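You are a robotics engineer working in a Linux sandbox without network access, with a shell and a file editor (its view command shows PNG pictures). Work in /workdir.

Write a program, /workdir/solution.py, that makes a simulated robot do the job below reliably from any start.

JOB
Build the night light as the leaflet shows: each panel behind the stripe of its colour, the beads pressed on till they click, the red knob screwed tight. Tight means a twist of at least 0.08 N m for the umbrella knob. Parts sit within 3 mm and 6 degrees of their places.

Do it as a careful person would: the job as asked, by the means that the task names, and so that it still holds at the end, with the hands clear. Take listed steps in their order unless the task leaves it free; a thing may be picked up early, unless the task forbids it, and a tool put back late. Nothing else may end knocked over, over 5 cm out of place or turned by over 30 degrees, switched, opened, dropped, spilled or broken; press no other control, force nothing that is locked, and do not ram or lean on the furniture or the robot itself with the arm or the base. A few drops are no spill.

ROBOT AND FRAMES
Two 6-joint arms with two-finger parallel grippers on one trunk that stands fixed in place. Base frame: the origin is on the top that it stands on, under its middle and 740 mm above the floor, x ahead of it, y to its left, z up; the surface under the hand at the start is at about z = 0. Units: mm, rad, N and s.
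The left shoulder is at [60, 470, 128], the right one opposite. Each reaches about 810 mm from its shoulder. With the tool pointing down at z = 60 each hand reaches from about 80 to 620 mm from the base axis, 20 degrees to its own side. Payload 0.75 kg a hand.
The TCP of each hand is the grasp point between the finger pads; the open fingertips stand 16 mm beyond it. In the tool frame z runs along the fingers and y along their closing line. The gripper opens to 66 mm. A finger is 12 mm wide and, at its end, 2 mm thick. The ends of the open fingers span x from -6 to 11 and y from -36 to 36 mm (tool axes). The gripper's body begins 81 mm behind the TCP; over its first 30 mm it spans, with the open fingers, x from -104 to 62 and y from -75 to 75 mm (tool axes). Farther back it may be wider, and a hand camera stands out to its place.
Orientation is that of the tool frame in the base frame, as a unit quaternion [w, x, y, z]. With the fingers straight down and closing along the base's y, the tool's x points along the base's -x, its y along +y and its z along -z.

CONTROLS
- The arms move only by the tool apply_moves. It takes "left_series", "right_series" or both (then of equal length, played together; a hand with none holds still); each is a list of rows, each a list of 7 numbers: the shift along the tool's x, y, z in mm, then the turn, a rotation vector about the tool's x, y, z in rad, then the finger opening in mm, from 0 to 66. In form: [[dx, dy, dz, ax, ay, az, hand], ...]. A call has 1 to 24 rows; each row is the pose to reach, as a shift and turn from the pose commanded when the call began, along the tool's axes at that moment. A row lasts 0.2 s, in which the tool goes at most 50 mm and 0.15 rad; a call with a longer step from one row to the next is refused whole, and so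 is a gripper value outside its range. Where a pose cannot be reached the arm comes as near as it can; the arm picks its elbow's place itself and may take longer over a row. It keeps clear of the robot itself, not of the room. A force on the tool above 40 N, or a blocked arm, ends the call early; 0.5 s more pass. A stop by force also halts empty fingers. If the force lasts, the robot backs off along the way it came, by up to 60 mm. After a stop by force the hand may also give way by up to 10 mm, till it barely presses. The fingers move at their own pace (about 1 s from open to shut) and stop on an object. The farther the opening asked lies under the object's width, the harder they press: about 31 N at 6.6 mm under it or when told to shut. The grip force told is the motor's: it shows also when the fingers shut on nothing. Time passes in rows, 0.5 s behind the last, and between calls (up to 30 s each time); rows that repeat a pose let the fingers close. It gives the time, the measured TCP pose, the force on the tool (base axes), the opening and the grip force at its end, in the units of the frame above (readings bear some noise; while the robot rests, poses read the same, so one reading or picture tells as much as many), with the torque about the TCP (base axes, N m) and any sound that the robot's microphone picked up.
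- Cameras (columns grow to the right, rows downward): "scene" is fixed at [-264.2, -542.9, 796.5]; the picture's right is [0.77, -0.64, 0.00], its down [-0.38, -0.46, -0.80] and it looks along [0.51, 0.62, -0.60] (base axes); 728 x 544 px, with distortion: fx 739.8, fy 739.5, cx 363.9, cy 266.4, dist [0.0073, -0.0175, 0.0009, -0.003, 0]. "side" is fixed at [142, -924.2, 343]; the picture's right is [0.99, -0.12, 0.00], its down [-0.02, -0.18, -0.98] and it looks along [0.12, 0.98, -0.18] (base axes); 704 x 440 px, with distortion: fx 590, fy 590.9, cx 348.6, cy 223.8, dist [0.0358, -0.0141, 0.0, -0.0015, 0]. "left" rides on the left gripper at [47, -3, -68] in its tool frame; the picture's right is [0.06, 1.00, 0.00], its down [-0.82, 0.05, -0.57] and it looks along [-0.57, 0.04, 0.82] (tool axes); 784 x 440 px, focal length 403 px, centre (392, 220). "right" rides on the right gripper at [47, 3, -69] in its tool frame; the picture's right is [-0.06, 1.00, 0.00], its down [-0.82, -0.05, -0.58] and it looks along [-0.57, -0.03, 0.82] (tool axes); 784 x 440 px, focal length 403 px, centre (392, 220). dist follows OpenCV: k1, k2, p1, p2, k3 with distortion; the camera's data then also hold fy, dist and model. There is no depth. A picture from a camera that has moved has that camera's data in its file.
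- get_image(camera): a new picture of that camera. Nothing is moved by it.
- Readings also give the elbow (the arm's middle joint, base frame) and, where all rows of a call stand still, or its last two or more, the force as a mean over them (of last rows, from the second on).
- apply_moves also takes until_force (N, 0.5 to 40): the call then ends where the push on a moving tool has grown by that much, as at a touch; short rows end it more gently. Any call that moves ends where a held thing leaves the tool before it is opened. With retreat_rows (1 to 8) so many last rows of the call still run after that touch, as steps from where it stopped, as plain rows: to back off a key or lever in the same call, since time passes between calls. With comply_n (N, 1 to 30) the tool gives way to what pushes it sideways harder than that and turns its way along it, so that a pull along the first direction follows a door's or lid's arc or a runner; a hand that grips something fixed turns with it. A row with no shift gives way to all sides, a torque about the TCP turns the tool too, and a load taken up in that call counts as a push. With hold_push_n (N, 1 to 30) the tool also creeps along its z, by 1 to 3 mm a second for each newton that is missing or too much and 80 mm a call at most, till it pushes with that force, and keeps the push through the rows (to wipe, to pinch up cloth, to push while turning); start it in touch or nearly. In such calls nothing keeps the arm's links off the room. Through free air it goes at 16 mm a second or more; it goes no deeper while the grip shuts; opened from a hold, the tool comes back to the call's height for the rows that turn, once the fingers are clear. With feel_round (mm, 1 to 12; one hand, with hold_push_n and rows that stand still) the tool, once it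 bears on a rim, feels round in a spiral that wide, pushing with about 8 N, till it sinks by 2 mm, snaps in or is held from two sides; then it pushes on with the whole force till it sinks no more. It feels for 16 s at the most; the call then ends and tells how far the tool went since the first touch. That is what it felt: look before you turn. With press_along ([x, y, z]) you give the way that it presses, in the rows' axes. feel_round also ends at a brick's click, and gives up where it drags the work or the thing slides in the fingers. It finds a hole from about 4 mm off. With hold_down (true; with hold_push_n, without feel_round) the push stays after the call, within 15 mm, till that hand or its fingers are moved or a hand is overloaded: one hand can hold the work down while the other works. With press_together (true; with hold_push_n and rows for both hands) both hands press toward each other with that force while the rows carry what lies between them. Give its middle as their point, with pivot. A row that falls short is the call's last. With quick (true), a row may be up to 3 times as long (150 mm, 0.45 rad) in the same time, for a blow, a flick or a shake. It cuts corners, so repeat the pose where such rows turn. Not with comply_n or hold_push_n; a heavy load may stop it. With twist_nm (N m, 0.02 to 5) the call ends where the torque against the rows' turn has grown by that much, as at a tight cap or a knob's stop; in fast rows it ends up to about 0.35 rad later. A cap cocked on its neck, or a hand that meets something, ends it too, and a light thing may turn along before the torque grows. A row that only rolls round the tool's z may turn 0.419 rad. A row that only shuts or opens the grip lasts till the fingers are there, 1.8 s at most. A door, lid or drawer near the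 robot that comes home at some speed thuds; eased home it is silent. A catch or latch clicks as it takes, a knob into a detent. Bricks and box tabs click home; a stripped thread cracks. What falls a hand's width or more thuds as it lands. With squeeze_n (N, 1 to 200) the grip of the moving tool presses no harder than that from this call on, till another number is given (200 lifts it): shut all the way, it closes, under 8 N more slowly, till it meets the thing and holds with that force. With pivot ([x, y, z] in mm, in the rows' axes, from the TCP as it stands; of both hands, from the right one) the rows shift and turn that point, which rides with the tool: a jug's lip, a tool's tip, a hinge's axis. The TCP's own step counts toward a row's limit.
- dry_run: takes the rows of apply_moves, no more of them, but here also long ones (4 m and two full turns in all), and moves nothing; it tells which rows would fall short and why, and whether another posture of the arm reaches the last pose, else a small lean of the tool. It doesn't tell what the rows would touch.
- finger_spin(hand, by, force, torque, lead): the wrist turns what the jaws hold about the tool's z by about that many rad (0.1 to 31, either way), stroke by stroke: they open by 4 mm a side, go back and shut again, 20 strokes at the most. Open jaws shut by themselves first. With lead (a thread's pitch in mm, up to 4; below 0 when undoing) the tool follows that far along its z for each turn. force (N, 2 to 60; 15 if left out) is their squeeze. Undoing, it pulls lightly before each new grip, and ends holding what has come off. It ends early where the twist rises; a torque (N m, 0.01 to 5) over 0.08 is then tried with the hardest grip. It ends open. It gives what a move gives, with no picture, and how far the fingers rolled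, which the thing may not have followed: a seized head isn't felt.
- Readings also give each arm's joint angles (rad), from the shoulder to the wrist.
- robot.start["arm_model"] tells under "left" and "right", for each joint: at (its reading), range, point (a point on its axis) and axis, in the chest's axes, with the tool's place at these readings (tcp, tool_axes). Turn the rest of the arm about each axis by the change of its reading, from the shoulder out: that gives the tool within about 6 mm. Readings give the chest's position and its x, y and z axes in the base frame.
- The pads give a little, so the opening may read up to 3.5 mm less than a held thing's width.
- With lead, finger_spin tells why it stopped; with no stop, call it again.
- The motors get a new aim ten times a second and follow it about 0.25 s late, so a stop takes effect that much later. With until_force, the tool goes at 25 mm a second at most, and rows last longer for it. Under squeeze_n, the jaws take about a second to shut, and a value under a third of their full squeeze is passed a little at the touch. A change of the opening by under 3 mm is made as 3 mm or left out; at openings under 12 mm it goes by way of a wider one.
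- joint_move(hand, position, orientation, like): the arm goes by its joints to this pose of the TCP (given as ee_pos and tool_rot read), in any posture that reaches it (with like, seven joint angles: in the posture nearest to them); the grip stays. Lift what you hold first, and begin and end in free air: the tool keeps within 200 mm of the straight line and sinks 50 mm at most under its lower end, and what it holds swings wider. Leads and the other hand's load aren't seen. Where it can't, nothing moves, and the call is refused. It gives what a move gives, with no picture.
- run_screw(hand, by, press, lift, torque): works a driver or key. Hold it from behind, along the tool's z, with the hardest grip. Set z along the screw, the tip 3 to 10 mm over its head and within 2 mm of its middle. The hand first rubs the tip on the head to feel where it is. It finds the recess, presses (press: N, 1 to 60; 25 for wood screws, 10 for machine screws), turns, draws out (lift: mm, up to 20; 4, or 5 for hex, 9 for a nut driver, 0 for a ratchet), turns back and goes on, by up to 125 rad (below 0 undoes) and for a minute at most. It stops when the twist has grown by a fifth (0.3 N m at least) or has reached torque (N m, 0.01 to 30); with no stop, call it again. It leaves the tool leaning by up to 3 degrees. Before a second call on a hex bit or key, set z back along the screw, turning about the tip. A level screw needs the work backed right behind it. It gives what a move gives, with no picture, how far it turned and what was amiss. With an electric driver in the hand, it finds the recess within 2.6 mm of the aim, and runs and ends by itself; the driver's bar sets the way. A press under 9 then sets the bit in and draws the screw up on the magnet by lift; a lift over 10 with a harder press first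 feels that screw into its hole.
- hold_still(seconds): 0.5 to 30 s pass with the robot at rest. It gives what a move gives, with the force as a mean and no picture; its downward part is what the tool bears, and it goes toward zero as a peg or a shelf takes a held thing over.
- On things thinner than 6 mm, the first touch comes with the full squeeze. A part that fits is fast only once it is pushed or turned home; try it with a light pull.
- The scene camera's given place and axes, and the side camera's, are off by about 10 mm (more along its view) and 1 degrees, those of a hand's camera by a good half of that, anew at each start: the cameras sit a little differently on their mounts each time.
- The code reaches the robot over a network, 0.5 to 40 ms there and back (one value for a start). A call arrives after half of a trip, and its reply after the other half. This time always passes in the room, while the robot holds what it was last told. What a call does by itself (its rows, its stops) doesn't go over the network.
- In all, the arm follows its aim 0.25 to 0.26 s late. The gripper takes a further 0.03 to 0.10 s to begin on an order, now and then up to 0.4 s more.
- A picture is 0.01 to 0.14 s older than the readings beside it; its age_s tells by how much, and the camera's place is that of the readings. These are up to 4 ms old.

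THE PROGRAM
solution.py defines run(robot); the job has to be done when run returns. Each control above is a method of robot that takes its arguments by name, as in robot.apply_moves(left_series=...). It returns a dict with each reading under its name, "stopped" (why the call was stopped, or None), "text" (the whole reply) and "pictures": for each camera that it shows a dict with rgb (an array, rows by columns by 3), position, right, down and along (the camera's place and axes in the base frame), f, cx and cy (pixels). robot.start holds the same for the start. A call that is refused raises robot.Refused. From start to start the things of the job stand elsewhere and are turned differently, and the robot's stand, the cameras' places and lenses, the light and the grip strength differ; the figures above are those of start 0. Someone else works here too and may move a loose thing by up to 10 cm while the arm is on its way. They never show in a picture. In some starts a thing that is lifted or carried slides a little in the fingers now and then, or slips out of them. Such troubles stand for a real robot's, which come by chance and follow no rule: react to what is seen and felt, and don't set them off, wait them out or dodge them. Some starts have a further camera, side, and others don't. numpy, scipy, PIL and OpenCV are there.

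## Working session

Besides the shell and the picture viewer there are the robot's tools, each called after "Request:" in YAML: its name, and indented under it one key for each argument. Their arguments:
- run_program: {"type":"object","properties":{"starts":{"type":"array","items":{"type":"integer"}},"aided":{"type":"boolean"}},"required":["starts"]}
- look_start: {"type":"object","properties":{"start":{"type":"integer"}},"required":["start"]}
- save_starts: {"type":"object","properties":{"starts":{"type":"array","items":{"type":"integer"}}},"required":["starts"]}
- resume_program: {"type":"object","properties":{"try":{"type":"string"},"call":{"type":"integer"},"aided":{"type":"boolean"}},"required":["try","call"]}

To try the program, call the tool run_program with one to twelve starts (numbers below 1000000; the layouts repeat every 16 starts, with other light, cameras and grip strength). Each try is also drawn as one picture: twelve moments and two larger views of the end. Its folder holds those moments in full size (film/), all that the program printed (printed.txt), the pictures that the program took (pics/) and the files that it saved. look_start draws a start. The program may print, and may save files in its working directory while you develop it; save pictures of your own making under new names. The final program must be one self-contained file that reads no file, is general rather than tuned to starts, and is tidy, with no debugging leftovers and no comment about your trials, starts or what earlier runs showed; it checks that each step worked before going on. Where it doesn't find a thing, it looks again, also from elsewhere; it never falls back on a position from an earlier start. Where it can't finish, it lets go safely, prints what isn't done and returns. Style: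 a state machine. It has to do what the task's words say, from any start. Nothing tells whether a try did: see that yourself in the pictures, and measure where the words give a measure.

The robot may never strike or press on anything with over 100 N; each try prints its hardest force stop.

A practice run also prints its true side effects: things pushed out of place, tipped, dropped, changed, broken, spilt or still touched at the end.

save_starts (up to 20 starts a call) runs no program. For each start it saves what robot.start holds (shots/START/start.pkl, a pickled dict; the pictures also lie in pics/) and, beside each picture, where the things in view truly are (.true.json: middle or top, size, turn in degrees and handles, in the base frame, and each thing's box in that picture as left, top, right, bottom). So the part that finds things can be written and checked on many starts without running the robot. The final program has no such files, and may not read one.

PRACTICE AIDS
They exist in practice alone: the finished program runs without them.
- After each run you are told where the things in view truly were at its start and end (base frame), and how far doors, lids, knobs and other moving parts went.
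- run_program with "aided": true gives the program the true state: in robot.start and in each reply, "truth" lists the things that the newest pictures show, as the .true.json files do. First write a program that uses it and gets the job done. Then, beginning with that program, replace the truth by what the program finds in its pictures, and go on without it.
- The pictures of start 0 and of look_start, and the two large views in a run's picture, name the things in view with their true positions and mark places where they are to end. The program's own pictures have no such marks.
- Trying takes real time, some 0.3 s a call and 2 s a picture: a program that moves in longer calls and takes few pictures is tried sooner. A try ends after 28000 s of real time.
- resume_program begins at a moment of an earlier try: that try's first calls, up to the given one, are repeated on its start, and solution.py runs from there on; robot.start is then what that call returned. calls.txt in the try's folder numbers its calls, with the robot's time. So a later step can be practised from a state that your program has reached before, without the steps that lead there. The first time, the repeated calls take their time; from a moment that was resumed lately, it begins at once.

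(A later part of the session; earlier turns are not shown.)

View /workdir/runs/042_start142/film.png

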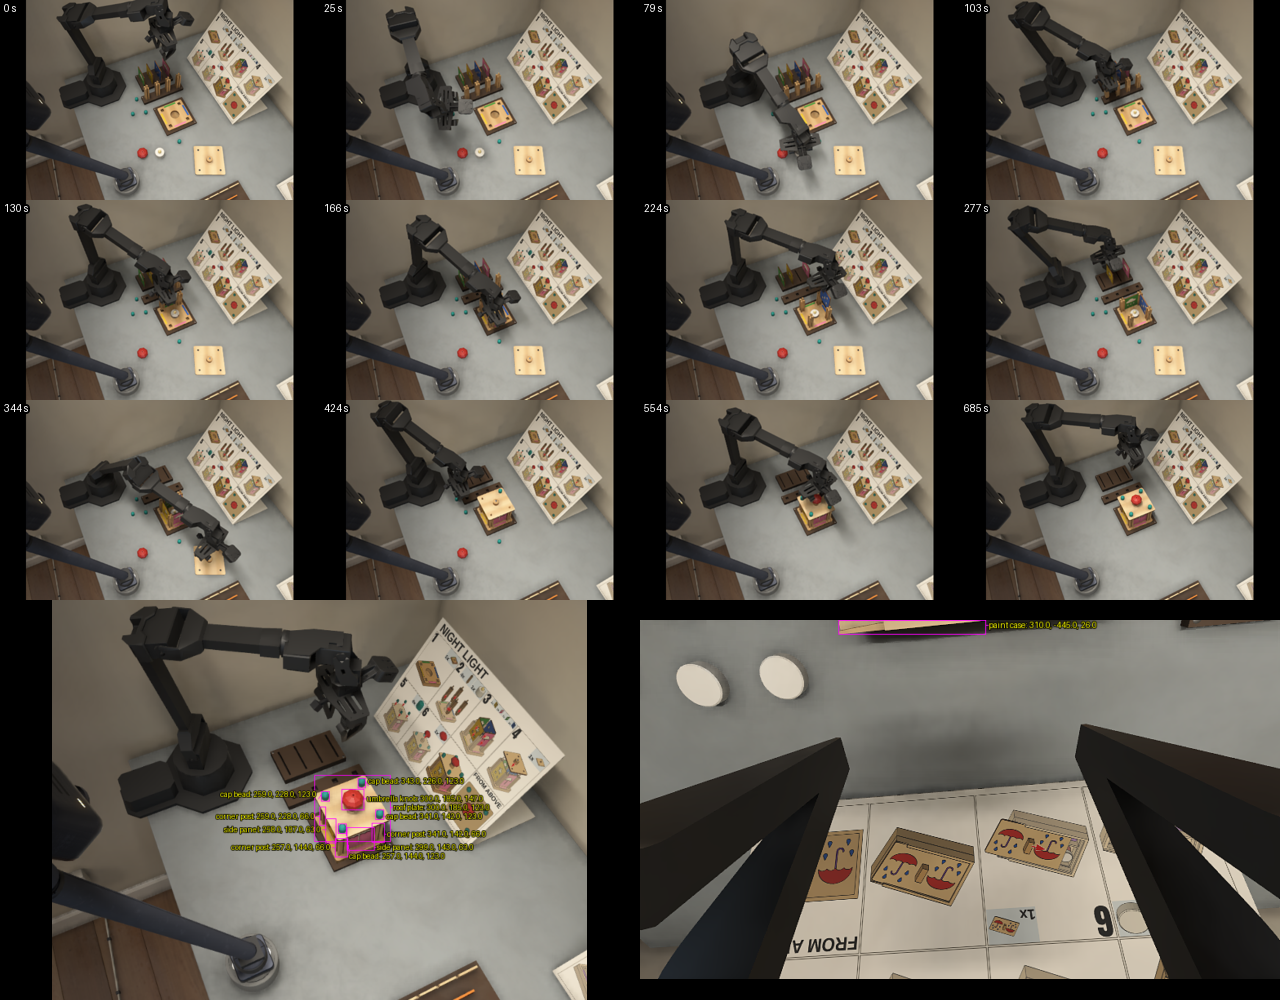

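```bash
cd /workdir && ls . dev; for r in runs/042_*; do echo $r; grep -E "regrip x|screw x|!! .* apply_moves" $r/trace.txt | tail -9 | cut -c1-150; done; cat src/40_arm.py src/47_motion.py
```

```text
.:
dev
keep
pics
runs
shots
solution.py
src
start0
v

dev:
P.py
S.py
__pycache__
an1.py
an10.py
an2.py
an3.py
an4.py
an5.py
an6.py
an6b.py
an7.py
an8.py
an9.py
brief.sh
build.py
cal0.pkl
cal16.pkl
cal3.pkl
cal_dev.py
e1.py
e2.py
e3.py
e4.py
e5.py
e6.py
ed.py
eng0.py
exp1.py
exp2.py
exp2b.py
exp3.py
exp4.py
exp5.py
harness.py
k1.py
k2.py
k3.py
k4.py
k5.py
k6.py
lib0.py
mock.py
mont.py
mounts.pkl
prep.pkl
rep.py
seq.sh
seqs.py
sheet.py
show.py
slides.py
sum.sh
t1.py
t10.py
t11.py
t11b.py
t12.py
t13.py
t14.py
t15.py
t16.py
t17.py
t18.py
t19.py
t2.py
t20.py
t21.py
t22.py
t23.py
t24.py
t25.py
t26.py
t27.py
t28.py
t29.py
t3.py
t30.py
t31.py
t32.py
t33.py
t34.py
t35.py
t36.py
t37.py
t38.py
t39.py
t4.py
t40.py
t41.py
t42.py
t43.py
t44.py
t45.py
t46.py
t47.py
t48.py
t49.py
t5.py
t50.py
t50r.py
t51.py
t52.py
t53.py
t54.py
t55.py
t56.py
t57.py
t58.py
t59.py
t6.py
t60.py
t61.py
t62.py
t63.py
t64.py
t65.py
t66.py
t67.py
t68.py
t7.py
t8.py
t8b.py
t9.py
tour.py
tour2.py
tr.py
x1.py
runs/042_start133
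  move#544 regrip x4 to [300.9 190.7 151.9] err [ 0.39  0.09 -0.63  0.14 -0.04 -0.18] F [ 1.  -0.4  3.2] gap 66.1
  !! 546 apply_moves None 
  move#547 screw x1 to [300.7 190.9 150.1] err [ 0.1   0.1   0.    0.    0.   -0.14] F [-0.7  0.3 -1. ] gap 66.1
  move#551 regrip x4 to [301.1 190.7 151.2] err [ 0.21  0.63 -0.59  0.03 -0.12 -0.08] F [ 0.9 -0.9  2.3] gap 66.1
  !! 553 apply_moves stopped in row 12 (left hand): the torque grew by the amount asked; the commanded pose is now the measured one stopped in row 12 
  move#554 screw x1 to [301.4 190.2 150. ] err [ 0.1 -0.1  0.3  0.  -0.   0. ] F [ 0.  -0.2 -3.3] gap 66.1
  move#558 regrip x6 to [301.7 190.3 150.8] err [ 1.41 -1.22  2.58 -0.51 -0.52  0.19] F [ 2.4 -2.7  1.9] gap 66.1
  !! 560 apply_moves stopped in row 3 (left hand): the torque grew by the amount asked; the commanded pose is now the measured one stopped in row 3 (l
  move#561 screw x1 to [302.5 188.8 153.3] err [ 0.19  0.    0.4  -0.02 -0.01  0.9 ] F [ 2.1 -2.  -1.4] gap 65.7
runs/042_start134
  move#596 regrip x4 to [309.2 194.9 152.1] err [ 0.55  0.64  0.48 -0.05 -0.03  0.23] F [0.1 0.7 2.4] gap 65.9
  !! 598 apply_moves None 
  move#599 screw x1 to [309.2 195.  151.6] err [-0.19  0.49  0.02  0.11 -0.02 -0.11] F [ 2.  -3.2  0.2] gap 65.9
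  move#603 regrip x3 to [309.6 194.8 151.2] err [-0.19  0.27  1.05  0.08  0.19  0.01] F [-0.3 -0.1  2.7] gap 65.9
  !! 605 apply_moves stopped in row 13 (left hand): the torque grew by the amount asked; the commanded pose is now the measured one stopped in row 13 
  move#606 screw x1 to [310.4 194.9 151. ] err [ 1.03 -1.01  2.12 -0.12 -0.2   0.02] F [-0.6  0.4 -2.1] gap 65.9
  move#610 regrip x5 to [310.2 194.5 151.1] err [ 1.36 -2.16  3.12 -0.57 -0.47  0.16] F [ 1.1 -2.1  2.1] gap 65.9
  !! 612 apply_moves stopped in row 3 (left hand): the torque grew by the amount asked; the commanded pose is now the measured one stopped in row 3 (l
  move#613 screw x1 to [310.5 192.1 154. ] err [ 0.69 -0.68  1.57 -0.26 -0.05  0.49] F [ 0.2 -0.5 -2.8] gap 65.9
runs/042_start135
  move#552 regrip x4 to [301.9 188.8 152.3] err [-0.41  0.41 -0.78  0.09  0.06 -0.03] F [ 1.5 -1.9  2.8] gap 66.0
  !! 554 apply_moves None 
  move#555 screw x1 to [301.8 189.  150.4] err [0.29 0.51 0.2  0.1  0.13 0.  ] F [-1.6  0.2 -0.9] gap 66.0
  move#559 regrip x4 to [301.9 188.9 151.4] err [ 0.03  0.35 -0.04  0.02 -0.04  0.16] F [ 1.2 -1.5  3.5] gap 66.0
  !! 561 apply_moves stopped in row 11 (left hand): the torque grew by the amount asked; the commanded pose is now the measured one stopped in row 11 
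  move#562 screw x1 to [302.8 189.2 150.9] err [ 0.41  0.31  0.51  0.11 -0.12  0.47] F [ 0.6 -0.5 -4.3] gap 66.0
  move#566 regrip x5 to [302.6 188.3 151.4] err [ 1.06 -1.72  5.85 -0.61 -0.6   0.48] F [ 0.5 -0.5  2.9] gap 66.0
  !! 568 apply_moves stopped in row 3 (left hand): the torque grew by the amount asked; the commanded pose is now the measured one stopped in row 3 (l
  move#569 screw x1 to [303.5 186.  155.8] err [ 0.3  -0.1   1.   -0.17 -0.17  0.81] F [ 0.   0.3 -3.1] gap 66.0
runs/042_start136
  move#583 regrip x4 to [300.4 187.8 152.1] err [ 0.29  0.15  1.07 -0.02 -0.02 -0.43] F [0.4 0.1 2.8] gap 66.0
  !! 585 apply_moves None 
  move#586 screw x1 to [300.  186.7 151.7] err [-0.2   0.4  -0.1   0.23  0.04 -0.24] F [-0.8  1.6 -1.3] gap 66.0
  move#590 regrip x3 to [300.3 187.6 151.5] err [-0.09 -0.52 -0.15 -0.28  0.03 -0.39] F [ 0.2 -0.5  3.1] gap 66.0
  !! 592 apply_moves stopped in row 13 (left hand): the torque grew by the amount asked; the commanded pose is now the measured one stopped in row 13 
  move#593 screw x1 to [300.8 187.6 149.4] err [ 0.49 -0.6   2.    0.09 -0.14  0.  ] F [-0.2 -1.  -4.8] gap 66.0
  move#597 regrip x9 to [300.5 187.4 151.2] err [-0.31 -0.19  5.3  -0.7  -0.69 -0.  ] F [-0.3 -0.5  2.1] gap 66.0
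  !! 599 apply_moves stopped in row 3 (left hand): the torque grew by the amount asked; the commanded pose is now the measured one stopped in row 3 (l
  move#600 screw x1 to [300.5 186.7 156.6] err [ 0.5  -0.    0.7   0.12 -0.19  0.26] F [ 0.5 -0.6 -3. ] gap 65.5
runs/042_start137
  move#545 regrip x3 to [294.1 186.5 152.4] err [ 0.26  0.08 -1.03  0.22 -0.18  0.04] F [-1.7  1.1  0.5] gap 66.0
  !! 547 apply_moves None 
  move#548 screw x1 to [294.1 186.2 150.6] err [0.   0.21 0.02 0.11 0.02 0.  ] F [-0.7  1.1 -0.3] gap 66.0
  move#552 regrip x4 to [294.1 186.3 151.7] err [ 0.68  0.33 -0.18  0.13 -0.12  0.18] F [-0.3  0.   2.3] gap 66.0
  !! 554 apply_moves stopped in row 11 (left hand): the torque grew by the amount asked; the commanded pose is now the measured one stopped in row 11 
  move#555 screw x1 to [295.  186.  151.1] err [ 0.21  0.21  0.81  0.12 -0.12  0.35] F [ 1.   0.4 -2.9] gap 65.7
  move#559 regrip x4 to [294.5 186.  151.4] err [ 1.38 -0.81  6.   -0.79 -0.89  0.68] F [ 0.  -0.4  3.1] gap 65.7
  !! 561 apply_moves stopped in row 3 (left hand): the torque grew by the amount asked; the commanded pose is now the measured one stopped in row 3 (l
  move#562 screw x1 to [294.7 184.6 156.6] err [ 0.4   0.21  0.51  0.08 -0.09  0.58] F [ 0.6  0.3 -2.9] gap 65.7
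runs/042_start138
  move#557 regrip x4 to [292.2 179.2 152.3] err [ 0.21  0.66 -0.02  0.03 -0.01  0.06] F [ 0.2 -0.6  2.6] gap 66.1
  !! 559 apply_moves None 
  move#560 screw x1 to [291.8 179.5 151.1] err [ 0.1  -0.    0.   -0.01 -0.   -0.22] F [ 0.2  0.4 -1.1] gap 66.1
  move#564 regrip x4 to [292.1 179.5 151.7] err [-0.29  0.91 -0.82  0.06  0.   -0.09] F [-0.3  0.2  2.2] gap 66.1
  !! 566 apply_moves stopped in row 15 (left hand): the torque grew by the amount asked; the commanded pose is now the measured one stopped in row 15 
  move#567 screw x1 to [292.5 180.  150.2] err [ 0.08  0.22  0.75  0.19 -0.13  0.96] F [-0.3  0.9 -3.8] gap 65.8
  move#571 regrip x8 to [293.  178.3 151.2] err [ 0.01 -1.93  4.91 -0.55 -0.67  0.57] F [ 1.5 -2.5  2.5] gap 65.8
  !! 573 apply_moves stopped in row 3 (left hand): the torque grew by the amount asked; the commanded pose is now the measured one stopped in row 3 (l
  move#574 screw x1 to [293.2 175.7 156.1] err [ 0.18  0.72  0.85  0.1  -0.22  0.97] F [ 2.8 -2.5 -1.8] gap 66.1
runs/042_start139
  move#560 regrip x3 to [297.6 182.1 151.9] err [ 1.12  0.48  0.21  0.03 -0.11  0.  ] F [ 0.7 -0.7  2.9] gap 65.9
  !! 562 apply_moves None 
  move#563 screw x1 to [298.  182.9 150.2] err [ 0.2   0.5  -0.    0.11 -0.03 -0.14] F [ 1.4 -3.2  0.9] gap 65.9
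  move#567 regrip x4 to [297.9 182.6 151.1] err [ 0.14  0.5  -0.38  0.23  0.02  0.08] F [1.  0.3 2. ] gap 65.9
  !! 569 apply_moves stopped in row 15 (left hand): the torque grew by the amount asked; the commanded pose is now the measured one stopped in row 15 
  move#570 screw x1 to [298.5 182.5 150.2] err [ 0.1  0.1  0.5 -0.   0.  -0. ] F [ 0.6 -0.2 -3.3] gap 65.9
  move#574 regrip x7 to [298.4 182.5 150.7] err [ 1.64 -0.27  3.87 -0.41 -0.32  0.26] F [ 1.9 -1.6  1.1] gap 65.9
  !! 576 apply_moves stopped in row 3 (left hand): the torque grew by the amount asked; the commanded pose is now the measured one stopped in row 3 (l
  move#577 screw x1 to [299.4 181.1 154. ] err [ 0.29  0.2   1.   -0.08 -0.07  0.97] F [ 0.   0.9 -3.7] gap 65.6
runs/042_start140
  move#586 regrip x3 to [310.4 190.1 151.7] err [ 0.28  0.14  0.19 -0.02 -0.08 -0.13] F [ 0.6 -0.7  3.1] gap 66.0
  !! 588 apply_moves None 
  move#589 screw x1 to [310.5 191.  150.9] err [ 0.01  0.79  0.02  0.23 -0.04 -0.11] F [ 0.   0.5 -0.9] gap 66.0
  move#593 regrip x3 to [310.2 190.2 151. ] err [ 0.58  0.39 -0.49  0.06 -0.02 -0.21] F [-0.4 -0.5  1.8] gap 66.0
  !! 595 apply_moves stopped in row 10 (left hand): the torque grew by the amount asked; the commanded pose is now the measured one stopped in row 10 
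  move#596 screw x1 to [311.2 191.2 149.5] err [ 0.1  -0.63  0.94 -0.17 -0.2   0.  ] F [-0.2  0.  -2.9] gap 66.0
  move#600 regrip x3 to [311.5 190.6 151. ] err [ 1.84 -1.1   4.62 -0.51 -0.56  0.02] F [-0.5  1.6  0.6] gap 66.0
  !! 602 apply_moves stopped in row 3 (left hand): the torque grew by the amount asked; the commanded pose is now the measured one stopped in row 3 (l
  move#603 screw x1 to [311.1 187.5 155.3] err [ 1.9   1.16  1.13  0.03 -0.1   1.34] F [ 0.7 -0.1 -4.2] gap 66.0
runs/042_start141
  move#534 regrip x4 to [294.2 190.9 152.3] err [ 0.92  0.05 -0.27  0.13 -0.08  0.02] F [ 0.  -0.5  2.4] gap 66.0
  !! 536 apply_moves None 
  move#537 screw x1 to [295.2 190.6 151.3] err [ 0.4   0.7  -0.47  0.08 -0.14 -0.  ] F [ 0.9 -1.4 -0.7] gap 66.0
  move#541 regrip x4 to [294.2 191.1 151.5] err [ 0.8   0.55 -0.27  0.09 -0.27 -0.05] F [1.4 0.2 2.8] gap 66.0
  !! 543 apply_moves stopped in row 10 (left hand): the torque grew by the amount asked; the commanded pose is now the measured one stopped in row 10 
  move#544 screw x1 to [295.3 191.3 151.1] err [ 0.77 -0.4   1.04  0.16 -0.3   0.13] F [-0.1  0.  -2.5] gap 66.0
  move#548 regrip x3 to [294.6 190.9 151.4] err [ 1.06 -1.82  3.44 -0.3  -0.52  0.27] F [ 0.6 -1.2  2.3] gap 66.0
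  !! 550 apply_moves stopped in row 3 (left hand): the torque grew by the amount asked; the commanded pose is now the measured one stopped in row 3 (l
  move#551 screw x1 to [295.3 189.5 153.7] err [ 0.24  0.5   0.73  0.11 -0.25  1.19] F [ 2.  -1.3 -2.2] gap 65.8
runs/042_start142
  move#585 regrip x4 to [304.  181.8 152.6] err [ 0.45  0.3  -0.68  0.09  0.02  0.2 ] F [0.3 0.8 3.2] gap 65.9
  !! 587 apply_moves None 
  move#588 screw x1 to [303.8 182.5 151.1] err [-0.41  0.2  -0.02  0.1   0.13 -0.12] F [-1.3  1.7 -1.6] gap 65.9
  move#592 regrip x9 to [304.2 182.2 151.9] err [-0.5  -0.2  -0.3  -0.04  0.1   0.11] F [-0.6  0.   2.7] gap 65.9
  !! 594 apply_moves stopped in row 15 (left hand): the torque grew by the amount asked; the commanded pose is now the measured one stopped in row 15 
  move#595 screw x1 to [304.9 183.2 151. ] err [-0.2   0.2  -0.02  0.08  0.1   0.57] F [ 1.  -1.2 -2. ] gap 65.9
  move#599 regrip x8 to [305.1 181.  151.3] err [-0.39 -1.6   5.47 -0.62 -0.52  0.31] F [ 0.  -0.4  2.2] gap 65.9
  !! 601 apply_moves stopped in row 3 (left hand): the torque grew by the amount asked; the commanded pose is now the measured one stopped in row 3 (l
  move#602 screw x1 to [306.1 179.8 156.6] err [-0.01  0.1   0.    0.   -0.14  0.57] F [ 1.  -1.5 -2.3] gap 65.7
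runs/042_start17926
  move#567 regrip x4 to [311.  195.4 152.2] err [ 1.02 -0.4   0.06  0.06  0.01 -0.01] F [0.  0.1 2.9] gap 66.0
  !! 569 apply_moves None 
  move#570 screw x1 to [311.2 194.4 150.8] err [ 0.09  0.41  0.1   0.01  0.   -0.22] F [-1.1  1.4 -2.2] gap 66.0
  move#574 regrip x4 to [311.3 195.2 151.7] err [ 0.22  0.04 -0.2   0.09 -0.1   0.14] F [ 0.4 -0.5  2.3] gap 66.0
  !! 576 apply_moves stopped in row 13 (left hand): the torque grew by the amount asked; the commanded pose is now the measured one stopped in row 13 
  move#577 screw x1 to [311.5 194.7 150.8] err [ 0.33 -0.93  1.22 -0.13 -0.21  0.26] F [ 0.1 -1.7 -2.6] gap 66.0
  move#581 regrip x5 to [311.2 194.6 151.1] err [ 0.53 -0.94  0.76 -0.41 -0.37  0.03] F [ 3.2 -2.8  1.5] gap 66.0
  !! 583 apply_moves stopped in row 3 (left hand): the torque grew by the amount asked; the commanded pose is now the measured one stopped in row 3 (l
  move#584 screw x1 to [311.  193.5 152.1] err [ 0.39 -0.3   0.5  -0.13 -0.09  1.31] F [ 1.2 -1.8 -3.9] gap 66.0
runs/042_start450012
  move#567 regrip x4 to [309.8 192.6 151.8] err [-0.23  1.04 -0.65  0.07  0.04 -0.12] F [ 0.6 -1.5  2.5] gap 66.0
  !! 569 apply_moves None 
  move#570 screw x1 to [308.8 192.2 150.1] err [ 0.1   0.21  0.    0.01  0.   -0.23] F [-0.6  0.6 -0.5] gap 66.0
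  move#574 regrip x4 to [310.  192.8 150.9] err [ 0.09  0.67 -0.88 -0.01 -0.06  0.01] F [0.6 0.  3.3] gap 66.0
  !! 576 apply_moves stopped in row 10 (left hand): the torque grew by the amount asked; the commanded pose is now the measured one stopped in row 10 
  move#577 screw x1 to [311.5 194.1 147.6] err [-0.19  0.29  0.1   0.22  0.04  0.12] F [ 0.7 -0.1 -3.1] gap 66.0
  move#581 regrip x9 to [309.9 191.9 150.9] err [ 0.69 -1.73  5.7  -0.64 -0.76  0.26] F [ 0.1 -1.9  1.8] gap 66.0
  !! 583 apply_moves stopped in row 3 (left hand): the torque grew by the amount asked; the commanded pose is now the measured one stopped in row 3 (l
  move#584 screw x1 to [309.9 189.4 156.2] err [ 0.71  0.19  0.73  0.2  -0.13  0.42] F [-1.   0.  -3.9] gap 65.8


# --------------------------------------------------------------------- arm

JOINTS = [0, 1, 3, 4, 5, 6]


class Chain:
    """The six turning joints of an arm, as the robot describes them."""

    def __init__(self, model, chest):
        self.zero = np.array(model['at'])[JOINTS]
        self.limits = np.array(model['range'])[JOINTS].T
        self.points = carry(chest, np.array(model['point'])[JOINTS])
        self.axes = unit(np.array(model['axis'])[JOINTS]) @ chest[:3, :3].T
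        u, _, v = np.linalg.svd(np.array(model['tool_axes']).T)
        self.tool = chest @ pose(model['tcp'], u @ v)

    def links(self, angles):
        """The tool's pose and each joint's point and axis."""
        frame, points, axes = np.eye(4), [], []
        for point, axis, angle in zip(self.points, self.axes, angles - self.zero):
            points.append(carry(frame, point))
            axes.append(frame[:3, :3] @ axis)
            turn = rot(axis * angle)
            frame = frame @ pose(point - turn @ point, turn)
        return frame @ self.tool, np.array(points), np.array(axes)

    def forward(self, angles):
        return self.links(angles)[0]

    def solve(self, goal, angles):
        """The joint angles for goal, starting from angles; None if there are none nearby."""
        for _ in range(30):
            frame, points, axes = self.links(angles)
            turn = untwist(goal @ inv(frame))[3:]
            error = np.r_[goal[:3, 3] - frame[:3, 3], turn * 200]
            if norm(error) < 0.003:
                return angles
            slopes = np.c_[np.cross(axes, frame[:3, 3] - points), axes * 200].T
            step = np.linalg.solve(slopes.T @ slopes + np.eye(6), slopes.T @ error)
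            angles = angles + step * min(1, 0.4 / np.abs(step).max())
        return None

    def torques(self, angles, force):
        """The torque at each joint (N m) that makes the tool push with a force."""
        frame, points, axes = self.links(angles)
        return np.cross(axes, frame[:3, 3] - points) @ force / 1000

    def weight(self, angles):
        """Roughly the torque of the arm's own weight at each joint (N m)."""
        frame, points, axes = self.links(angles)
        ends = [points[1], points[2], points[4], frame[:3, 3]]
        torque = np.zeros(6)
        for k, count in enumerate((2, 4, 6)):
            levers = ((ends[k] + ends[k + 1]) / 2 - points[:count]) / 1000
            torque[:count] += (axes[:count] * np.cross(levers, -8.6 * Z)).sum(1)
        return torque


class Friction:
    """How far each soft joint trails its command, learned from the moves made so far."""

    def __init__(self):
        usual = [[0, 0, 3, 0], [-2.6, -2, 1.7, 1.75], [-9.2, 0, 7.6, 0.3],
                 [0, -1.2, 3.6, 0.15], [1, -0.7, 4, 0.1], [1, 0, 3.6, 0]]
        self.values = np.array(usual) / 1000
        self.doubt = np.tile(np.diag([1.5, 0.4, 1, 0.2]) ** 2 / 1e6, (6, 1, 1))

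    @staticmethod
    def terms(torque, ways):
        return np.c_[np.ones(6), torque, ways, ways * np.abs(torque)]

    def lag(self, torque, ways):
        return (self.terms(torque, ways) * self.values).sum(1)

    def learn(self, torque, ways, lag, moved):
        for joint, terms in enumerate(self.terms(torque, ways)):
            surprise = lag[joint] - terms @ self.values[joint]
            if moved[joint] and abs(surprise) < 0.02:
                pull = self.doubt[joint] @ terms
                gain = pull / (terms @ pull + 0.002 ** 2)
                self.values[joint] += gain * surprise
                self.doubt[joint] += np.diag([0.15, 0, 0.1, 0]) ** 2 / 1e6 - np.outer(gain, pull)


class Trouble(Exception):
    """A step did not go as it should."""


class Arm:
    """One arm, moved and read in true coordinates."""

    WALL_GAP = 113.0
    GIVE = np.array([2.4, 2.4, 2.4, 12, 12, 12]) / 1000     # of each joint, rad per N m

    def __init__(self, robot, side):
        start = robot.start
        self.robot, self.side = robot, side
        chest = pose(start['chest position'], np.array(start['chest axes']).T)
        self.chain = Chain(start['arm_model'][side], chest)
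        self.shoulder = self.chain.points[1]
        self.friction = Friction()
        self.reply = start
        self.mounts = [inv(self.told_pose()) @ camera_pose(start['pictures'][side])]
        self.calibration = Calibration(self.chain, self.mounts[0])
        self.opening = OPEN
        self.command = None
        self.sounds = []
        self.take(start)

    # What the arm tells.

    def reading(self, name):
        return np.array(self.reply[f'{self.side}_{name}'], float)

    def told_pose(self):
        return pose(self.reading('ee_pos'), Rotation.from_quat(np.roll(self.reading('tool_rot'), -1)).as_matrix())

    def take(self, reply):
        """Note the readings of a reply."""
        self.reply = reply
        rough = self.reading('joint angles')[JOINTS]
        exact = self.chain.solve(self.told_pose(), rough)
        self.angles = rough if exact is None else exact
        self.gap = float(self.reading('finger_gap'))
        self.listen(reply)
        if 'commanded pose is now the measured' in reply['text']:
            self.command = self.told_pose()

    def listen(self, reply):
        self.sounds += re.findall('snap|pop|crack|thud', str(reply.get('heard')))

    @property
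    def hand(self):
        return self.calibration.hand(self.angles)

    def angles_at(self, view):
        angles = self.chain.solve(view.told @ inv(self.calibration.told_mount), self.angles)
        return self.angles if angles is None else angles

    def look(self):
        """A picture of the hand's camera, placed where it truly was."""
        reply = self.robot.get_image(camera=self.side)
        self.listen(reply)
        view = View(reply['pictures'][self.side])
        self.mounts.append(inv(self.told_pose()) @ view.told)
        self.angles = self.angles_at(view)
        return self.place_view(view, self.angles)

    def place_view(self, view, angles):
        view.hand = self.calibration.hand(angles)
        view.camera = self.calibration.camera(angles)
        view.blockers = fingers_at(view.hand, self.gap)
        return view

    # Where the arm can go.

    def polar(self, hand):
        """A hand's pose as seen from the shoulder: radius, bearing, height, tilt and spin."""
        dx, dy = hand[:2, 3] - self.shoulder[:2]
        bearing = np.arctan2(dy, dx)
        turn = rot(-Z * bearing) @ hand[:3, :3] @ hand_pose(0)[:3, :3]
        tilt = unit(np.cross(Z, turn[:, 2])) * lean_of(turn)
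        return np.r_[np.hypot(dx, dy), bearing, hand[2, 3], tilt[:2], yaw_of(rot(-tilt) @ turn)]

    def from_polar(self, values):
        radius, bearing, z, roll, pitch, spin = values
        return upright((*self.shoulder[:2], 0), bearing) @ hand_pose((radius, 0, z), spin, (roll, pitch, 0))

    def allows(self, angles):
        """Whether the joints are within their ranges, and the arm is clear of the wall beside it."""
        low, high = self.chain.limits
        swing = angles[0] * np.sign(self.shoulder[1])
        heel = (300 * np.sin(-angles[1]) + 20) * np.sin(swing) + 35 * np.cos(swing)
        return (low + 0.04 < angles).all() and (angles < high - 0.04).all() and angles[2] > 0.5 and heel < self.WALL_GAP

    def posture(self, hand):
        """The joint angles for a pose, or None if the arm cannot get there."""
        _, bearing, *_, spin = self.polar(hand)
        angles = self.calibration.angles(hand, np.array([-bearing, 0.2, 1.8, 0, 1.1, spin]))
        return angles if angles is not None and self.allows(angles) else None

    def eased(self, hand, leans=(4, -4, 8, -8, 14, -14)):
        """The pose, leant in or out by so many degrees if the arm cannot get there otherwise."""
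        options = (self.from_polar(self.polar(hand) + [0, 0, 0, 0, lean * DEG, 0]) for lean in (0, *leans))
        return next((option for option in options if self.posture(option) is not None), hand)

    def backed(self, hand, by):
        return self.eased(hand @ pose(-Z * by))

    def way_to(self, start, goal, stride):
        """Poses from start to goal, a row apart, slower toward the end."""
        first, last = self.polar(start), self.polar(goal)
        change = last - first
        length = norm(change[:3] * [1, max(first[0], last[0]), 1])
        turn = norm(np.r_[change[3:5], max(abs(change[5]), abs(change[5] + change[1]))])
        count = int(np.ceil(max(length / stride, turn / 0.13, 1)))
        stops = np.arange(1, count + 1) / count
        if length / count > 12 or turn / count > 0.05:
            stops = np.r_[stops[:-1], 1 - 0.3 / count, 1]
        return [self.from_polar(first + stop * (last - first)) for stop in stops]

    # Moving.

    def jump(self, goal):
        """Go by the joints; afterwards the commanded pose is known exactly."""
        angles = self.posture(goal)
        if angles is None:
            raise Trouble('a pose is out of reach')
        ways = np.sign(angles - self.angles)
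        command = self.chain.forward(angles + self.friction.lag(self.chain.weight(angles), ways))
        quaternion = np.roll(Rotation.from_matrix(command[:3, :3]).as_quat(), 1)
        reply = self.robot.joint_move(hand=self.side, position=command[:3, 3].tolist(),
                                      orientation=quaternion.tolist(), like=np.insert(angles, 2, 0).tolist())
        self.command = command
        self.take(reply)

    def play(self, commands, **stop):
        """Send commanded poses as rows; returns why the call was stopped, if it was."""
        for first in range(0, len(commands), 24):
            lot = commands[first:first + 24]
            rows = [[*untwist(inv(self.command) @ command).tolist(), float(self.opening)] for command in lot]
            reply = self.robot.apply_moves(**{f'{self.side}_series': rows}, **stop)
            self.command = lot[-1]
            self.take(reply)
            if reply['stopped']:
                return reply['stopped']
        return None

    def move(self, *goals, stride=36.0, **how):
        starts = [self.hand, *goals]
        return self.follow(*[self.way_to(start, goal, stride) for start, goal in zip(starts, goals)], **how)

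    def follow(self, *paths, opening=None, push=0.0):
        """Go along the paths with the joints' sag and friction made up for, bearing down with push N."""
        self.opening = self.opening if opening is None else opening
        commands, angles = [], self.angles
        for path in paths:
            for hand in path:
                ahead = self.calibration.angles(hand, angles)
                if ahead is None:
                    raise Trouble('a move leads out of reach')
                strain = self.GIVE * self.chain.torques(ahead, -Z * push)
                ways = np.clip((ahead + strain - angles) * len(path) / 0.0008, -1, 1)
                lag = self.friction.lag(self.chain.weight(ahead), ways) + strain
                commands += self.rows_to(commands[-1] if commands else self.command, self.chain.forward(ahead + lag))
                angles = ahead
        before = self.angles
        stopped = self.play(commands)
        if not (stopped or push):
            moved = (self.angles - before) * ways > 0.004
            self.friction.learn(self.chain.weight(angles), ways, angles + lag - self.angles, moved)
        return stopped

    @staticmethod
    def rows_to(start, end):
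        step = untwist(inv(start) @ end)
        count = int(max(norm(step[:3]) / 49, norm(step[3:]) / 0.147)) + 1
        return [start @ twist(step * (k + 1) / count) for k in range(count)]

    def grip(self, opening):
        self.opening = opening
        self.play([self.command])

    def roll(self, by, **stop):
        """Turn the hand about its axis by the wrist alone, within its range; slowly if a stop is asked for."""
        low, high = self.chain.limits[:, 5]
        by = np.clip(by, self.angles[5] - high + 0.2, self.angles[5] - low - 0.2)
        count = 24 if stop else int(abs(by) / 0.4) + 1
        return self.play([self.command @ pose(turn=Z * by * (k + 1) / count) for k in range(count)], **stop)
```

```bash
cd /workdir && grep -n "left the tool" runs/042_start142/trace.txt | head -3 | cut -c1-200; n=$(grep -n "left the tool" runs/042_start142/trace.txt | head -1 | cut -d: -f1); sed -n "$((n-25)),$((n+60))p" runs/042_start142/trace.txt | grep -v "fit#" | cut -c1-220; grep -l "left the tool" runs/*/printed.txt
```

```text
664:  !! 327 apply_moves stopped in row 5 (left hand): the held thing left the tool; the commanded pose is now the measured one stopped in row 5 (left hand): the held thing left the tool; the commande
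666:  >> roof, bring: the move was stopped (stopped in row 5 (left hand): the held thing left the tool; the commanded pose is now the measured one)
== 315 t=337 real=575 choose roof 0
== 315 t=337 real=576 approach roof 0
  move#316 travel x14 to [336.9 -56.8  63.8] err [ 1.09  0.03 -0.49 -0.06 -0.1  -0.02] F [-3.7 10.   0. ] gap 42.8
== 318 t=344 real=585 take roof 0
  move#319 take x3 to [338.6 -62.   32.4] err [-0.18  1.39 -1.3   0.42  0.1  -0.12] F [-0.4 -0.1  3.3] gap 42.8
  move#321 take x2 to [339.2 -63.2  25.1] err [ 0.5  -0.06  1.11 -0.07 -0.13  0.01] F [-5.9  9.3 -0.4] gap 42.8
  move#325 get_clear x2 to [339.2 -63.7  48.2] err [ 0.42  1.21 -0.18  0.31 -0.08 -0.12] F [ 2.6 -4.  -3.2] gap 22.6
== 326 t=349 real=595 bring roof 0
  !! 327 apply_moves stopped in row 5 (left hand): the held thing left the tool; the commanded pose is now the measured one stopped in row 5 (left hand): the held thing left the tool; the commanded pose is now the measur
  move#327 travel x12 to [305.6 180.1 165.3] err [  41.23 -179.9   -43.05    0.36    0.04  -18.07] F [-0.4  0.  -0.1] gap 0.0 off [  41.78 -179.37  -12.04]
  >> roof, bring: the move was stopped (stopped in row 5 (left hand): the held thing left the tool; the commanded pose is now the measured one)
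== 327 t=353 real=600 recover roof 0
  move#329 get_clear x3 to [344.9   4.  146.9] err [ 0.98 -0.61 11.91 -1.27 -0.98 -0.18] F [ 0.1 -1.4 -3. ] gap 0.0
== 329 t=355 real=602 choose roof 0
== 329 t=355 real=602 seek roof 0
  move#330 travel x8 to [382.8  95.  172. ] err [ 0.67  0.39  8.65 -0.86 -1.04  0.01] F [ 6.7 -6.3  0.3] gap 65.9
== 332 t=358 real=608 choose roof 0
== 332 t=358 real=610 approach roof 0
  move#333 travel x9 to [334.9 -39.   62.5] err [-0.35  0.15 -0.71 -0.17  0.09  0.01] F [-3.8  8.3  0.3] gap 42.9
== 335 t=363 real=616 take roof 0
  move#336 take x3 to [337.4 -44.7  32.5] err [-0.09  0.71 -1.63  0.22  0.11  0.1 ] F [-4.3  8.6  0.1] gap 42.9
  move#338 take x2 to [338.  -45.8  25.2] err [ 1.49 -1.25  1.71 -0.4  -0.2  -0.04] F [-1.6  3.7  1.1] gap 42.9
  move#339 take x1 to [338.  -45.8  25.2] err [-1.25  1.33 -2.24  0.4  -0.03 -0.02] F [ 3.8 -4.   0.4] gap 42.9
  move#343 get_clear x2 to [336.7 -44.1  45.1] err [-0.02  0.77 -4.9   0.52  0.19  0.07] F [ 1.1 -1.2 -3.3] gap 22.6
== 344 t=369 real=626 bring roof 0
  move#345 travel x16 to [304.1 181.7 162.1] err [ 0.98 -0.15 -1.51  0.13 -0.09  0.04] F [ 5.  -4.8  0.2] gap 22.6 off [ 1.02 -0.1  29.49]
== 347 t=375 real=638 line_up roof 0
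  move#348 line_up x1 to [304.1 181.7 161.4] err [ 0.63  0.78 -0.04  0.04 -0.06 -0.13] F [ 0.2  0.7 -3.7] gap 22.6 off [ 0.66  0.8  24.96]
  move#349 line_up x2 to [304.1 181.7 155.9] err [ 0.71  0.48 -0.44 -0.04 -0.1   0.13] F [ 1.3 -0.2  2.3] gap 22.6 off [ 0.76  0.46 19.06]
== 350 t=378 real=642 insert roof 0
  move#351 lower_to x2 to [304.2 181.7 149.4] err [ 0.78  0.1  -0.34 -0.14 -0.17  0.19] F [1.  0.1 1.6] gap 22.6 off [ 0.86  0.03 12.66]
runs/042_start142/printed.txt
```

```bash
cd /workdir && cat src/60_bench.py src/50_planning.py src/55_setup.py
```

```text
# ------------------------------------------------------------------- bench

@dataclasses.dataclass(eq=False)
class Part:
    """One of the things that go into the night light."""

    kind: Kind
    pose: np.ndarray = None     # None while its place is not known, or it is in the hand
    level: float = 0.0          # the height at which it rests
    slot: int = None            # which of its kind's places in the night light it has got
    last: np.ndarray = None     # where it was when it was lost from sight
    fast: bool = False          # whether it has clicked on or been screwed on, and must not be lifted

    def lose(self, place):
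        self.pose, self.slot, self.fast, self.last = None, None, False, place[:3, 3]

    @property
    def body(self):
        return Body(self.kind.shape, self.pose)


# The leaflet's order: each part with the corner or side that it goes to.
LEAFLET = [(LIGHT, 0), *((POST, k) for k in range(4)), *zip(PANELS, range(4)), (ROOF, 0),
           *((BEAD, k) for k in range(4)), (KNOB, 0)]
# Beyond this corner, from the base, stands the leaflet, whose drawings are not to be taken for parts.
LEAFLET_CORNER = (215, -130)


class Bench:
    """What is known of the things on the table."""

    def __init__(self, plate, shoulder):
        self.plate = plate
        self.parts = [Part(kind) for kind, _ in LEAFLET]
        self.fixtures = [Body(TRUNK, np.eye(4)), Body(ARM_FOOT, upright((*shoulder[:2], 0))), Body(JIG, plate)]
        self.vacant = []            # kinds and the poses from which they were taken
        places = grid(np.arange(0, 760, 4), np.arange(-300, 800, 4))
        leaflet = (places - plate[:2, 3] > LEAFLET_CORNER).all(1)
        self.places = places[(norm(places - shoulder[:2]) < 790) & ~leaflet]

    def bodies(self, *but):
        return self.fixtures + [part.body for part in self.parts if part.pose is not None and part not in but]

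    def waiting(self, kind):
        return [part for part in self.parts if part.kind is kind and part.slot is None]

    def fitted(self, kind, slot=0):
        return next(part for part in self.parts if part.kind is kind and part.slot == slot % 4)

    def discover(self, views, kind, near=None):
        """Give places to the waiting parts of a kind that have none."""
        lost = [part for part in self.waiting(kind) if part.pose is None]
        places = self.places if near is None else self.places[norm(self.places - near[:2]) < 170]
        places = places[np.abs(carry(inv(self.plate), np.c_[places, places[:, 0]])[:, :2]).max(1) > 70]
        for guess, _ in itertools.islice(candidates(views, kind, places), 2 * len(lost) + 4) if lost else ():
            taken = [part.pose[:2, 3] for part in self.parts if part.pose is not None]
            if taken and norm(np.array(taken) - guess[:2, 3]).min() < 13:
                continue
            found = locate(views, kind, guess, 10, self.bodies())
            if found.share > (0.48 if kind in PANELS else 0.55) and found.count > 25:
                part = lost.pop()
                part.pose, part.level = found.pose, kind.rest
                if kind.rack:
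                    self.fixtures.append(Body(kind.rack, found.pose))
                if not lost:
                    return

    def vacate(self, part):
        if part.level == part.kind.rest:
            self.vacant.append((part.kind, upright(part.pose[:3, 3], yaw_of(part.pose))))
        part.lose(part.pose)

    def free_places(self, kind):
        """Where a part of this kind may be stood: in its rack, or where a loose part was taken from."""
        return [place for other, place in self.vacant if other.rack is kind.rack]

    def hints(self, kind):
        """Places near which to look first for a part that has none."""
        racks = [frame[:3, 3] for shape, frame in self.fixtures if shape is kind.rack]
        lasts = [part.last for part in self.waiting(kind) if part.last is not None]
        return lasts + [np.mean(racks, 0)] if racks else lasts

    def follow(self, view):
        """Note which loose parts this picture shows to be gone from their places, and which lost ones it shows."""
        for part in self.parts:
            if part.slot is None and part.pose is not None and not part.kind.rack:
                points, colour, _ = part.kind.signs[0]
                points = carry(part.pose, points)
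                points = points[view.sees(points, self.bodies(part))]
                if len(points) > 3 and view.sample(view.colours[colour], view.project(points[None])).mean() < 60:
                    part.lose(part.pose)
        for kind in (LIGHT, ROOF, KNOB, BEAD):
            self.discover([view], kind, view.hand[:3, 3])

    def anchors(self, kind, slot):
        """The fitted parts that hold this one; none if the base does."""
        if kind in PANELS:
            return [self.fitted(POST, slot - 1), self.fitted(POST, slot)]
        if kind is ROOF:
            return [self.fitted(POST, k) for k in range(4)]
        return [self.fitted(ROOF)] if kind in (BEAD, KNOB) else []

    def seat(self, kind, slot):
        """The pose in which a part is to end."""
        side, anchors = self.plate @ upright((0, 0, 0), slot * QUARTER), self.anchors(kind, slot)
        if kind is LIGHT:
            return shifted(side, -Z * POCKET_DEPTH)
        if kind is POST:
            return side @ pose((CORNER, CORNER, 0))
        if kind is KNOB:
            return upright(carry(anchors[0].pose, Z * BOSS_TOP))
        if kind is BEAD:
            turn = QUARTER * round((yaw_of(side) - yaw_of(anchors[0].pose)) / QUARTER)
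            return upright(carry(anchors[0].pose, rot(Z * turn) @ (CORNER, CORNER, ROOF_THICKNESS)))
        tops = np.array([carry(post.pose, Z * POST_TOP) for post in anchors])
        if kind is ROOF:
            yaw = np.angle(np.sum((tops[:, 0] + 1j * tops[:, 1]) * np.exp(-1j * (np.arange(4) + 0.5) * QUARTER)))
            return upright(tops.mean(0), yaw)
        along = tops[1] - tops[0]
        return upright(tops.mean(0) - Z * POST_TOP, np.arctan2(along[1], along[0]))

    def review(self, view, kind, slot, load=()):
        """Bring all that is built up to date from what holds a part, if enough of that shows."""
        anchors = self.anchors(kind, slot)
        if kind in (BEAD, KNOB):
            frame, level, shape = anchors[0].pose, PLATE_TOP + ROOF.level, ROOF.shape
        else:
            frame, level = self.plate, PLATE_TOP
            shape = joined([Body(PLATE, np.eye(4))] + [Body(POST.shape, inv(frame) @ post.pose) for post in anchors])
        others = [*self.bodies(*anchors), *load]
        start = upright((*frame[:2, 3], level), yaw_of(frame))

        def within(reach):
            guess = search([view], shape, start, twist_grid(x=(reach, 0.8), y=(reach, 0.8)), 1.5, others)
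            return fit([view], shape, guess, [1.5, 1.5, 0.8, 0.004, 0.004, 0.006], others, (5, 3, 2, 1.5))

        found = within(0)
        if found.share < 0.9 and (aside := within(2.4)).share > found.share + 0.05:
            found = aside
        if found.share < 0.55 and (far := within(16)).share > 0.75:
            found = far
        if found.share < 0.55 or found.count < 30:
            return
        change = twist(untwist(found.pose @ inv(frame)))
        self.plate = change @ self.plate
        for part in self.parts:
            if part.slot is not None:
                part.pose = change @ part.pose

    def splayed(self, view, panel):
        """Whether a panel has missed a groove and wedged its two posts apart."""
        tops = []
        for post in self.anchors(panel.kind, panel.slot):
            others = self.bodies(post)
            start = search([view], POST.shape, post.pose, twist_grid(rx=(0.16, 0.008), ry=(0.16, 0.008)), 1.5, others)
            found = fit([view], POST.shape, start, [0.7, 0.7, 0.5, 0.03, 0.03, 0.02], others, (5, 3, 2, 1.5))
            tops.append(carry(found.pose if found.share > 0.65 and found.count > 80 else post.pose, Z * POST_TOP))
        return norm(tops[1] - tops[0]) > 2 * CORNER + 4

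    def refit(self, views, part):
        """Bring the pose of a standing part up to date; returns the share of its edges that showed."""
        leans = lean_of(part.pose) > 2 * DEG
        start = part.pose if leans else upright((*part.pose[:2, 3], part.level), yaw_of(part.pose))
        spread = [1.2, 1.2, 0.7, 0.004, 0.004, 0.02 * bool(part.kind.period)]
        found = fit(views, part.kind.shape, start, spread, self.bodies(part), (8, 4, 2.5, 1.5))
        if found.share > 0.45 and found.count > 25:
            part.pose = found.pose
        return found.share


# ---------------------------------------------------------------- planning

class Space:
    """The free room for the hand, and what it carries, among some bodies."""

    CELL, ORIGIN, SIZE = 2.0, np.array([-300, -500]), (600, 620)
    MARGINS = (1, 3, 6, 10, 16)
    FLOORS = (1, 1, 1, 20, 48)      # the wide margins also keep clear of loose parts that are not known
    STRIDES = {0: 3, 1: 4, 3: 6, 6: 11, 10: 20, 16: 36}     # mm a row, by the margin that is kept

    def __init__(self, arm, bodies, opening, load=None):
        self.arm = arm
        heights = np.full(self.SIZE, -99, np.float32)
        solids = [carry(frame, solid) for shape, frame in bodies for solid in shape.solids]
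        for solid in sorted(solids, key=lambda corners: corners[:, 2].max()):
            cv2.fillConvexPoly(heights, cv2.convexHull(self.cells(solid)[:, ::-1].copy()), solid[:, 2].max())
        discs = [cv2.getStructuringElement(cv2.MORPH_ELLIPSE, (margin | 1,) * 2) for margin in self.MARGINS]
        self.levels = np.array([np.maximum(cv2.dilate(heights, disc) + margin, floor)
                                for disc, margin, floor in zip(discs, self.MARGINS, self.FLOORS)])
        moving = fingers_at(np.eye(4), opening) + ([load] if load else [])
        self.points = np.vstack([PALM] + [carry(frame, shape.skin) for shape, frame in moving])

    def cells(self, points):
        cells = ((points[:, :2] - self.ORIGIN) / self.CELL).round()
        return np.clip(cells, 0, np.array(self.SIZE) - 1).astype(np.int32)

    def margin(self, hand):
        """The widest of the margins that the hand keeps there; 0 if it touches."""
        points = carry(hand, self.points)
        x, y = self.cells(points).T
        return (0, *self.MARGINS)[(points[:, 2] > self.levels[:, x, y]).all(1).sum()]

    def clearance(self, hand):
        """The margin kept there; 0 also if the arm cannot get there."""
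        margin = self.margin(hand)
        return margin if margin and self.arm.posture(hand) is not None else 0

    def stops(self, start, goal):
        """Postures worth going through: behind, over and between two poses."""
        arm = self.arm
        first, last = arm.polar(start), arm.polar(goal)
        places = [arm.polar(hand @ pose(-Z * by)) for hand in (start, goal) for by in (30, 70)]
        for end in (first, last):
            places += [end + [out, 0, up, 0, 0, 0] for out, up in grid([0, 50, -50], [25, 60, 110, 170])]
        for share, height in grid([0.3, 0.7], [200, 260]):
            places.append(first + share * (last - first))
            places[-1][2] = height
        hands = [arm.eased(arm.from_polar(place), (12, -12, 25, -25)) for place in places]
        return [arm.posture(hand) for hand in hands if self.clearance(hand)]

    def leg(self, first, last, ends):
        """The poses, their spacing and their margins on turning the joints evenly; None if the hand would touch."""
        count = int(norm((last - first) * [450, 400, 300, 150, 150, 80]) / 9) + 1
        before, steps = self.arm.calibration.hand(first), []
        for angles in np.linspace(first, last, count + 1)[1:]:
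            hand = self.arm.calibration.hand(angles)
            margin = self.margin(hand) if self.arm.allows(angles) else 0
            if not margin and min(stretch(hand, end) for end in ends) > 12:
                return None
            steps.append((hand, stretch(before, hand), margin))
            before = hand
        return steps

    def route(self, goal):
        """Poses a row apart that lead to the goal, keeping wide margins where they can; None if there is no way."""
        arm = self.arm
        if arm.posture(goal) is None:
            return None
        postures = [arm.angles, arm.posture(goal), *self.stops(arm.hand, goal)]
        hands = [arm.calibration.hand(angles) for angles in postures]
        ways, queue, order = {0: (0.0, [])}, [], itertools.count()

        def offer(cost, stop, source, steps=None):
            heapq.heappush(queue, (cost + stretch(hands[stop], goal), next(order), cost, stop, source, steps))

        reached = 0
        while reached != 1:
            for stop in set(range(len(hands))) - set(ways) if reached is not None else ():
                offer(ways[reached][0] + stretch(hands[reached], hands[stop]) + 15, stop, reached)
            if not queue:
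                return None
            *_, cost, stop, source, steps = heapq.heappop(queue)
            reached = None
            if stop in ways:
                continue
            if steps:
                ways[stop], reached = (cost, ways[source][1] + steps), stop
            elif steps := self.leg(postures[source], postures[stop], hands[:2]):
                risk = sum(length * (36 / self.STRIDES[margin]) ** 1.6 for _, length, margin in steps)
                offer(ways[source][0] + risk + 15, stop, source, steps)
        return self.paced(ways[1][1])

    def paced(self, steps):
        """Thin the steps out to rows, slowly where there is little room and toward the end."""
        margins = [margin for *_, margin in steps] + [6]
        rows, due, before = [], 0.0, self.arm.hand
        for k, (hand, length, _) in enumerate(steps):
            turn = norm(untwist(inv(before) @ hand)[3:])
            share = max(length / self.STRIDES[min(margins[max(k - 2, 0):k + 4])], turn / 0.13)
            if due and due + share > 1:
                rows, due = rows + [before], 0.0
            due, before = due + share, hand
        return rows + [before]


def share_in_sight(hand, points, bodies):
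    """How many of the points no body would hide from the hand's camera."""
    eye, hidden = carry(hand, CAMERA_PLACE), np.zeros(len(points), bool)
    for shape, frame in bodies:
        hidden |= shape.hides(carry(inv(frame), eye), carry(inv(frame), points))
    return 1 - hidden.mean()


def around(hand, target, distance):
    """Poses that look at the target from all sides, first those across the hand's present view."""
    turns = np.array([90, -90, 0, 45, -45, 135, -135, 180]) * DEG
    return [aimed(target, yaw_of(hand) + turn, (0, -15 * DEG), distance) for turn in turns]


def aimed(target, yaw, tilt, distance):
    """The pose of the hand from which its camera has the target well in the picture."""
    hand = hand_pose(0, yaw, rot(Z * yaw) @ np.r_[tilt, 0])
    return shifted(hand, target - carry(hand, CAMERA_PLACE + distance * rot(Y * -21 * DEG) @ Z))


# ------------------------------------------------------------------- setup

# Poses from which the table is looked over: radius, bearing, height, outward lean, spin (mm, degrees).
LOOKOUTS = [(270, -31, 250, 0, -49), (380, -20, 220, -20, -150), (380, -65, 280, -20, -150), (460, -65, 280, 0, -45),
            (460, -65, 240, -10, 30), (460, -50, 260, 0, 120), (300, -80, 280, 0, 150), (300, -70, 230, 0, -165),
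            (320, -30, 220, 0, 30), (330, -55, 240, 0, -100)]
# Views of the base that move every joint: yaw, two tilts (degrees) and distance.
TOUR = [(-150, -25, 20, 230), (-150, 25, 0, 270), (-120, 25, -20, 330), (-30, -25, -20, 330), (30, -25, 20, 270),
        (60, -25, -20, 330), (30, 25, -20, 270), (-30, 25, -20, 330), (-30, 25, 20, 230)]


def lookouts(arm):
    return [arm.from_polar((radius, bearing * DEG, z, 0, lean * DEG, spin * DEG))
            for radius, bearing, z, lean, spin in LOOKOUTS]


def park(arm):
    """Take an idle arm over to its own side."""
    side = np.sign(arm.shoulder[1])
    if arm.hand[1, 3] * side < 300:
        arm.jump(hand_pose((380, 440 * side, 240)))


def calibrate(arm):
    """Find the base, and learn from views of it where the hand truly is.

    Returns the base's pose and the pictures taken.
    """
    views, sightings = [], []

    def sight(view, guess, reach):
        found = sight_plate(view, guess, reach)
        views.append(view)
        if found.share > 0.7 and found.count > 200:
            sightings.append((view, found._replace(pose=inv(view.camera) @ found.pose)))
        return upright((*found.pose[:2, 3], PLATE_TOP), yaw_of(found.pose))

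    def solve(plate):
        return arm.calibration.solve([(arm.angles_at(view), found) for view, found in sightings], plate)

    for lookout in lookouts(arm):
        arm.jump(lookout)
        view = mask_dark_fingers(arm.look())
        plate = sight(view, spot_plate(view), 9)
        if sightings:
            break
    else:
        raise Trouble('the base is nowhere to be seen')
    for yaw, roll, pitch, distance in TOUR:
        plate, _ = solve(plate)
        hand = aimed(plate[:3, 3], yaw * DEG, np.array([roll, pitch]) * DEG, distance)
        if arm.posture(hand) is not None:
            arm.move(hand)
            sight(mask_dark_fingers(arm.look()), plate, 24)
    first = arm.mounts[0]
    mount = first @ twist(np.mean([untwist(inv(first) @ mount) for mount in arm.mounts], 0))
    arm.calibration = Calibration(arm.chain, mount)
    plate, misfits = solve(plate)
    while misfits.max() > 4 and len(sightings) > 5:
        del sightings[misfits.argmax()]
        plate, misfits = solve(plate)
    if len(sightings) < 5 or misfits.max() > 4:
        raise Trouble('the views of the base do not agree')

    for view in views:
        view.camera, view.usable[:] = arm.calibration.mount, True
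    fingers = fit(views[1::2], finger_outline(arm.gap), np.eye(4), [0, 0, 0, 0, 0, 0.05], reaches=(12, 8, 4, 2, 1.5))
    fingers = fit(views[1::2], finger_outline(arm.gap), fingers.pose, [1, 1, 1, 0, 0, 0.05], reaches=(3, 2, 1.5))
    arm.calibration.fingers = fingers.pose
    return plate, [arm.place_view(view, arm.angles_at(view)) for view in views]
```

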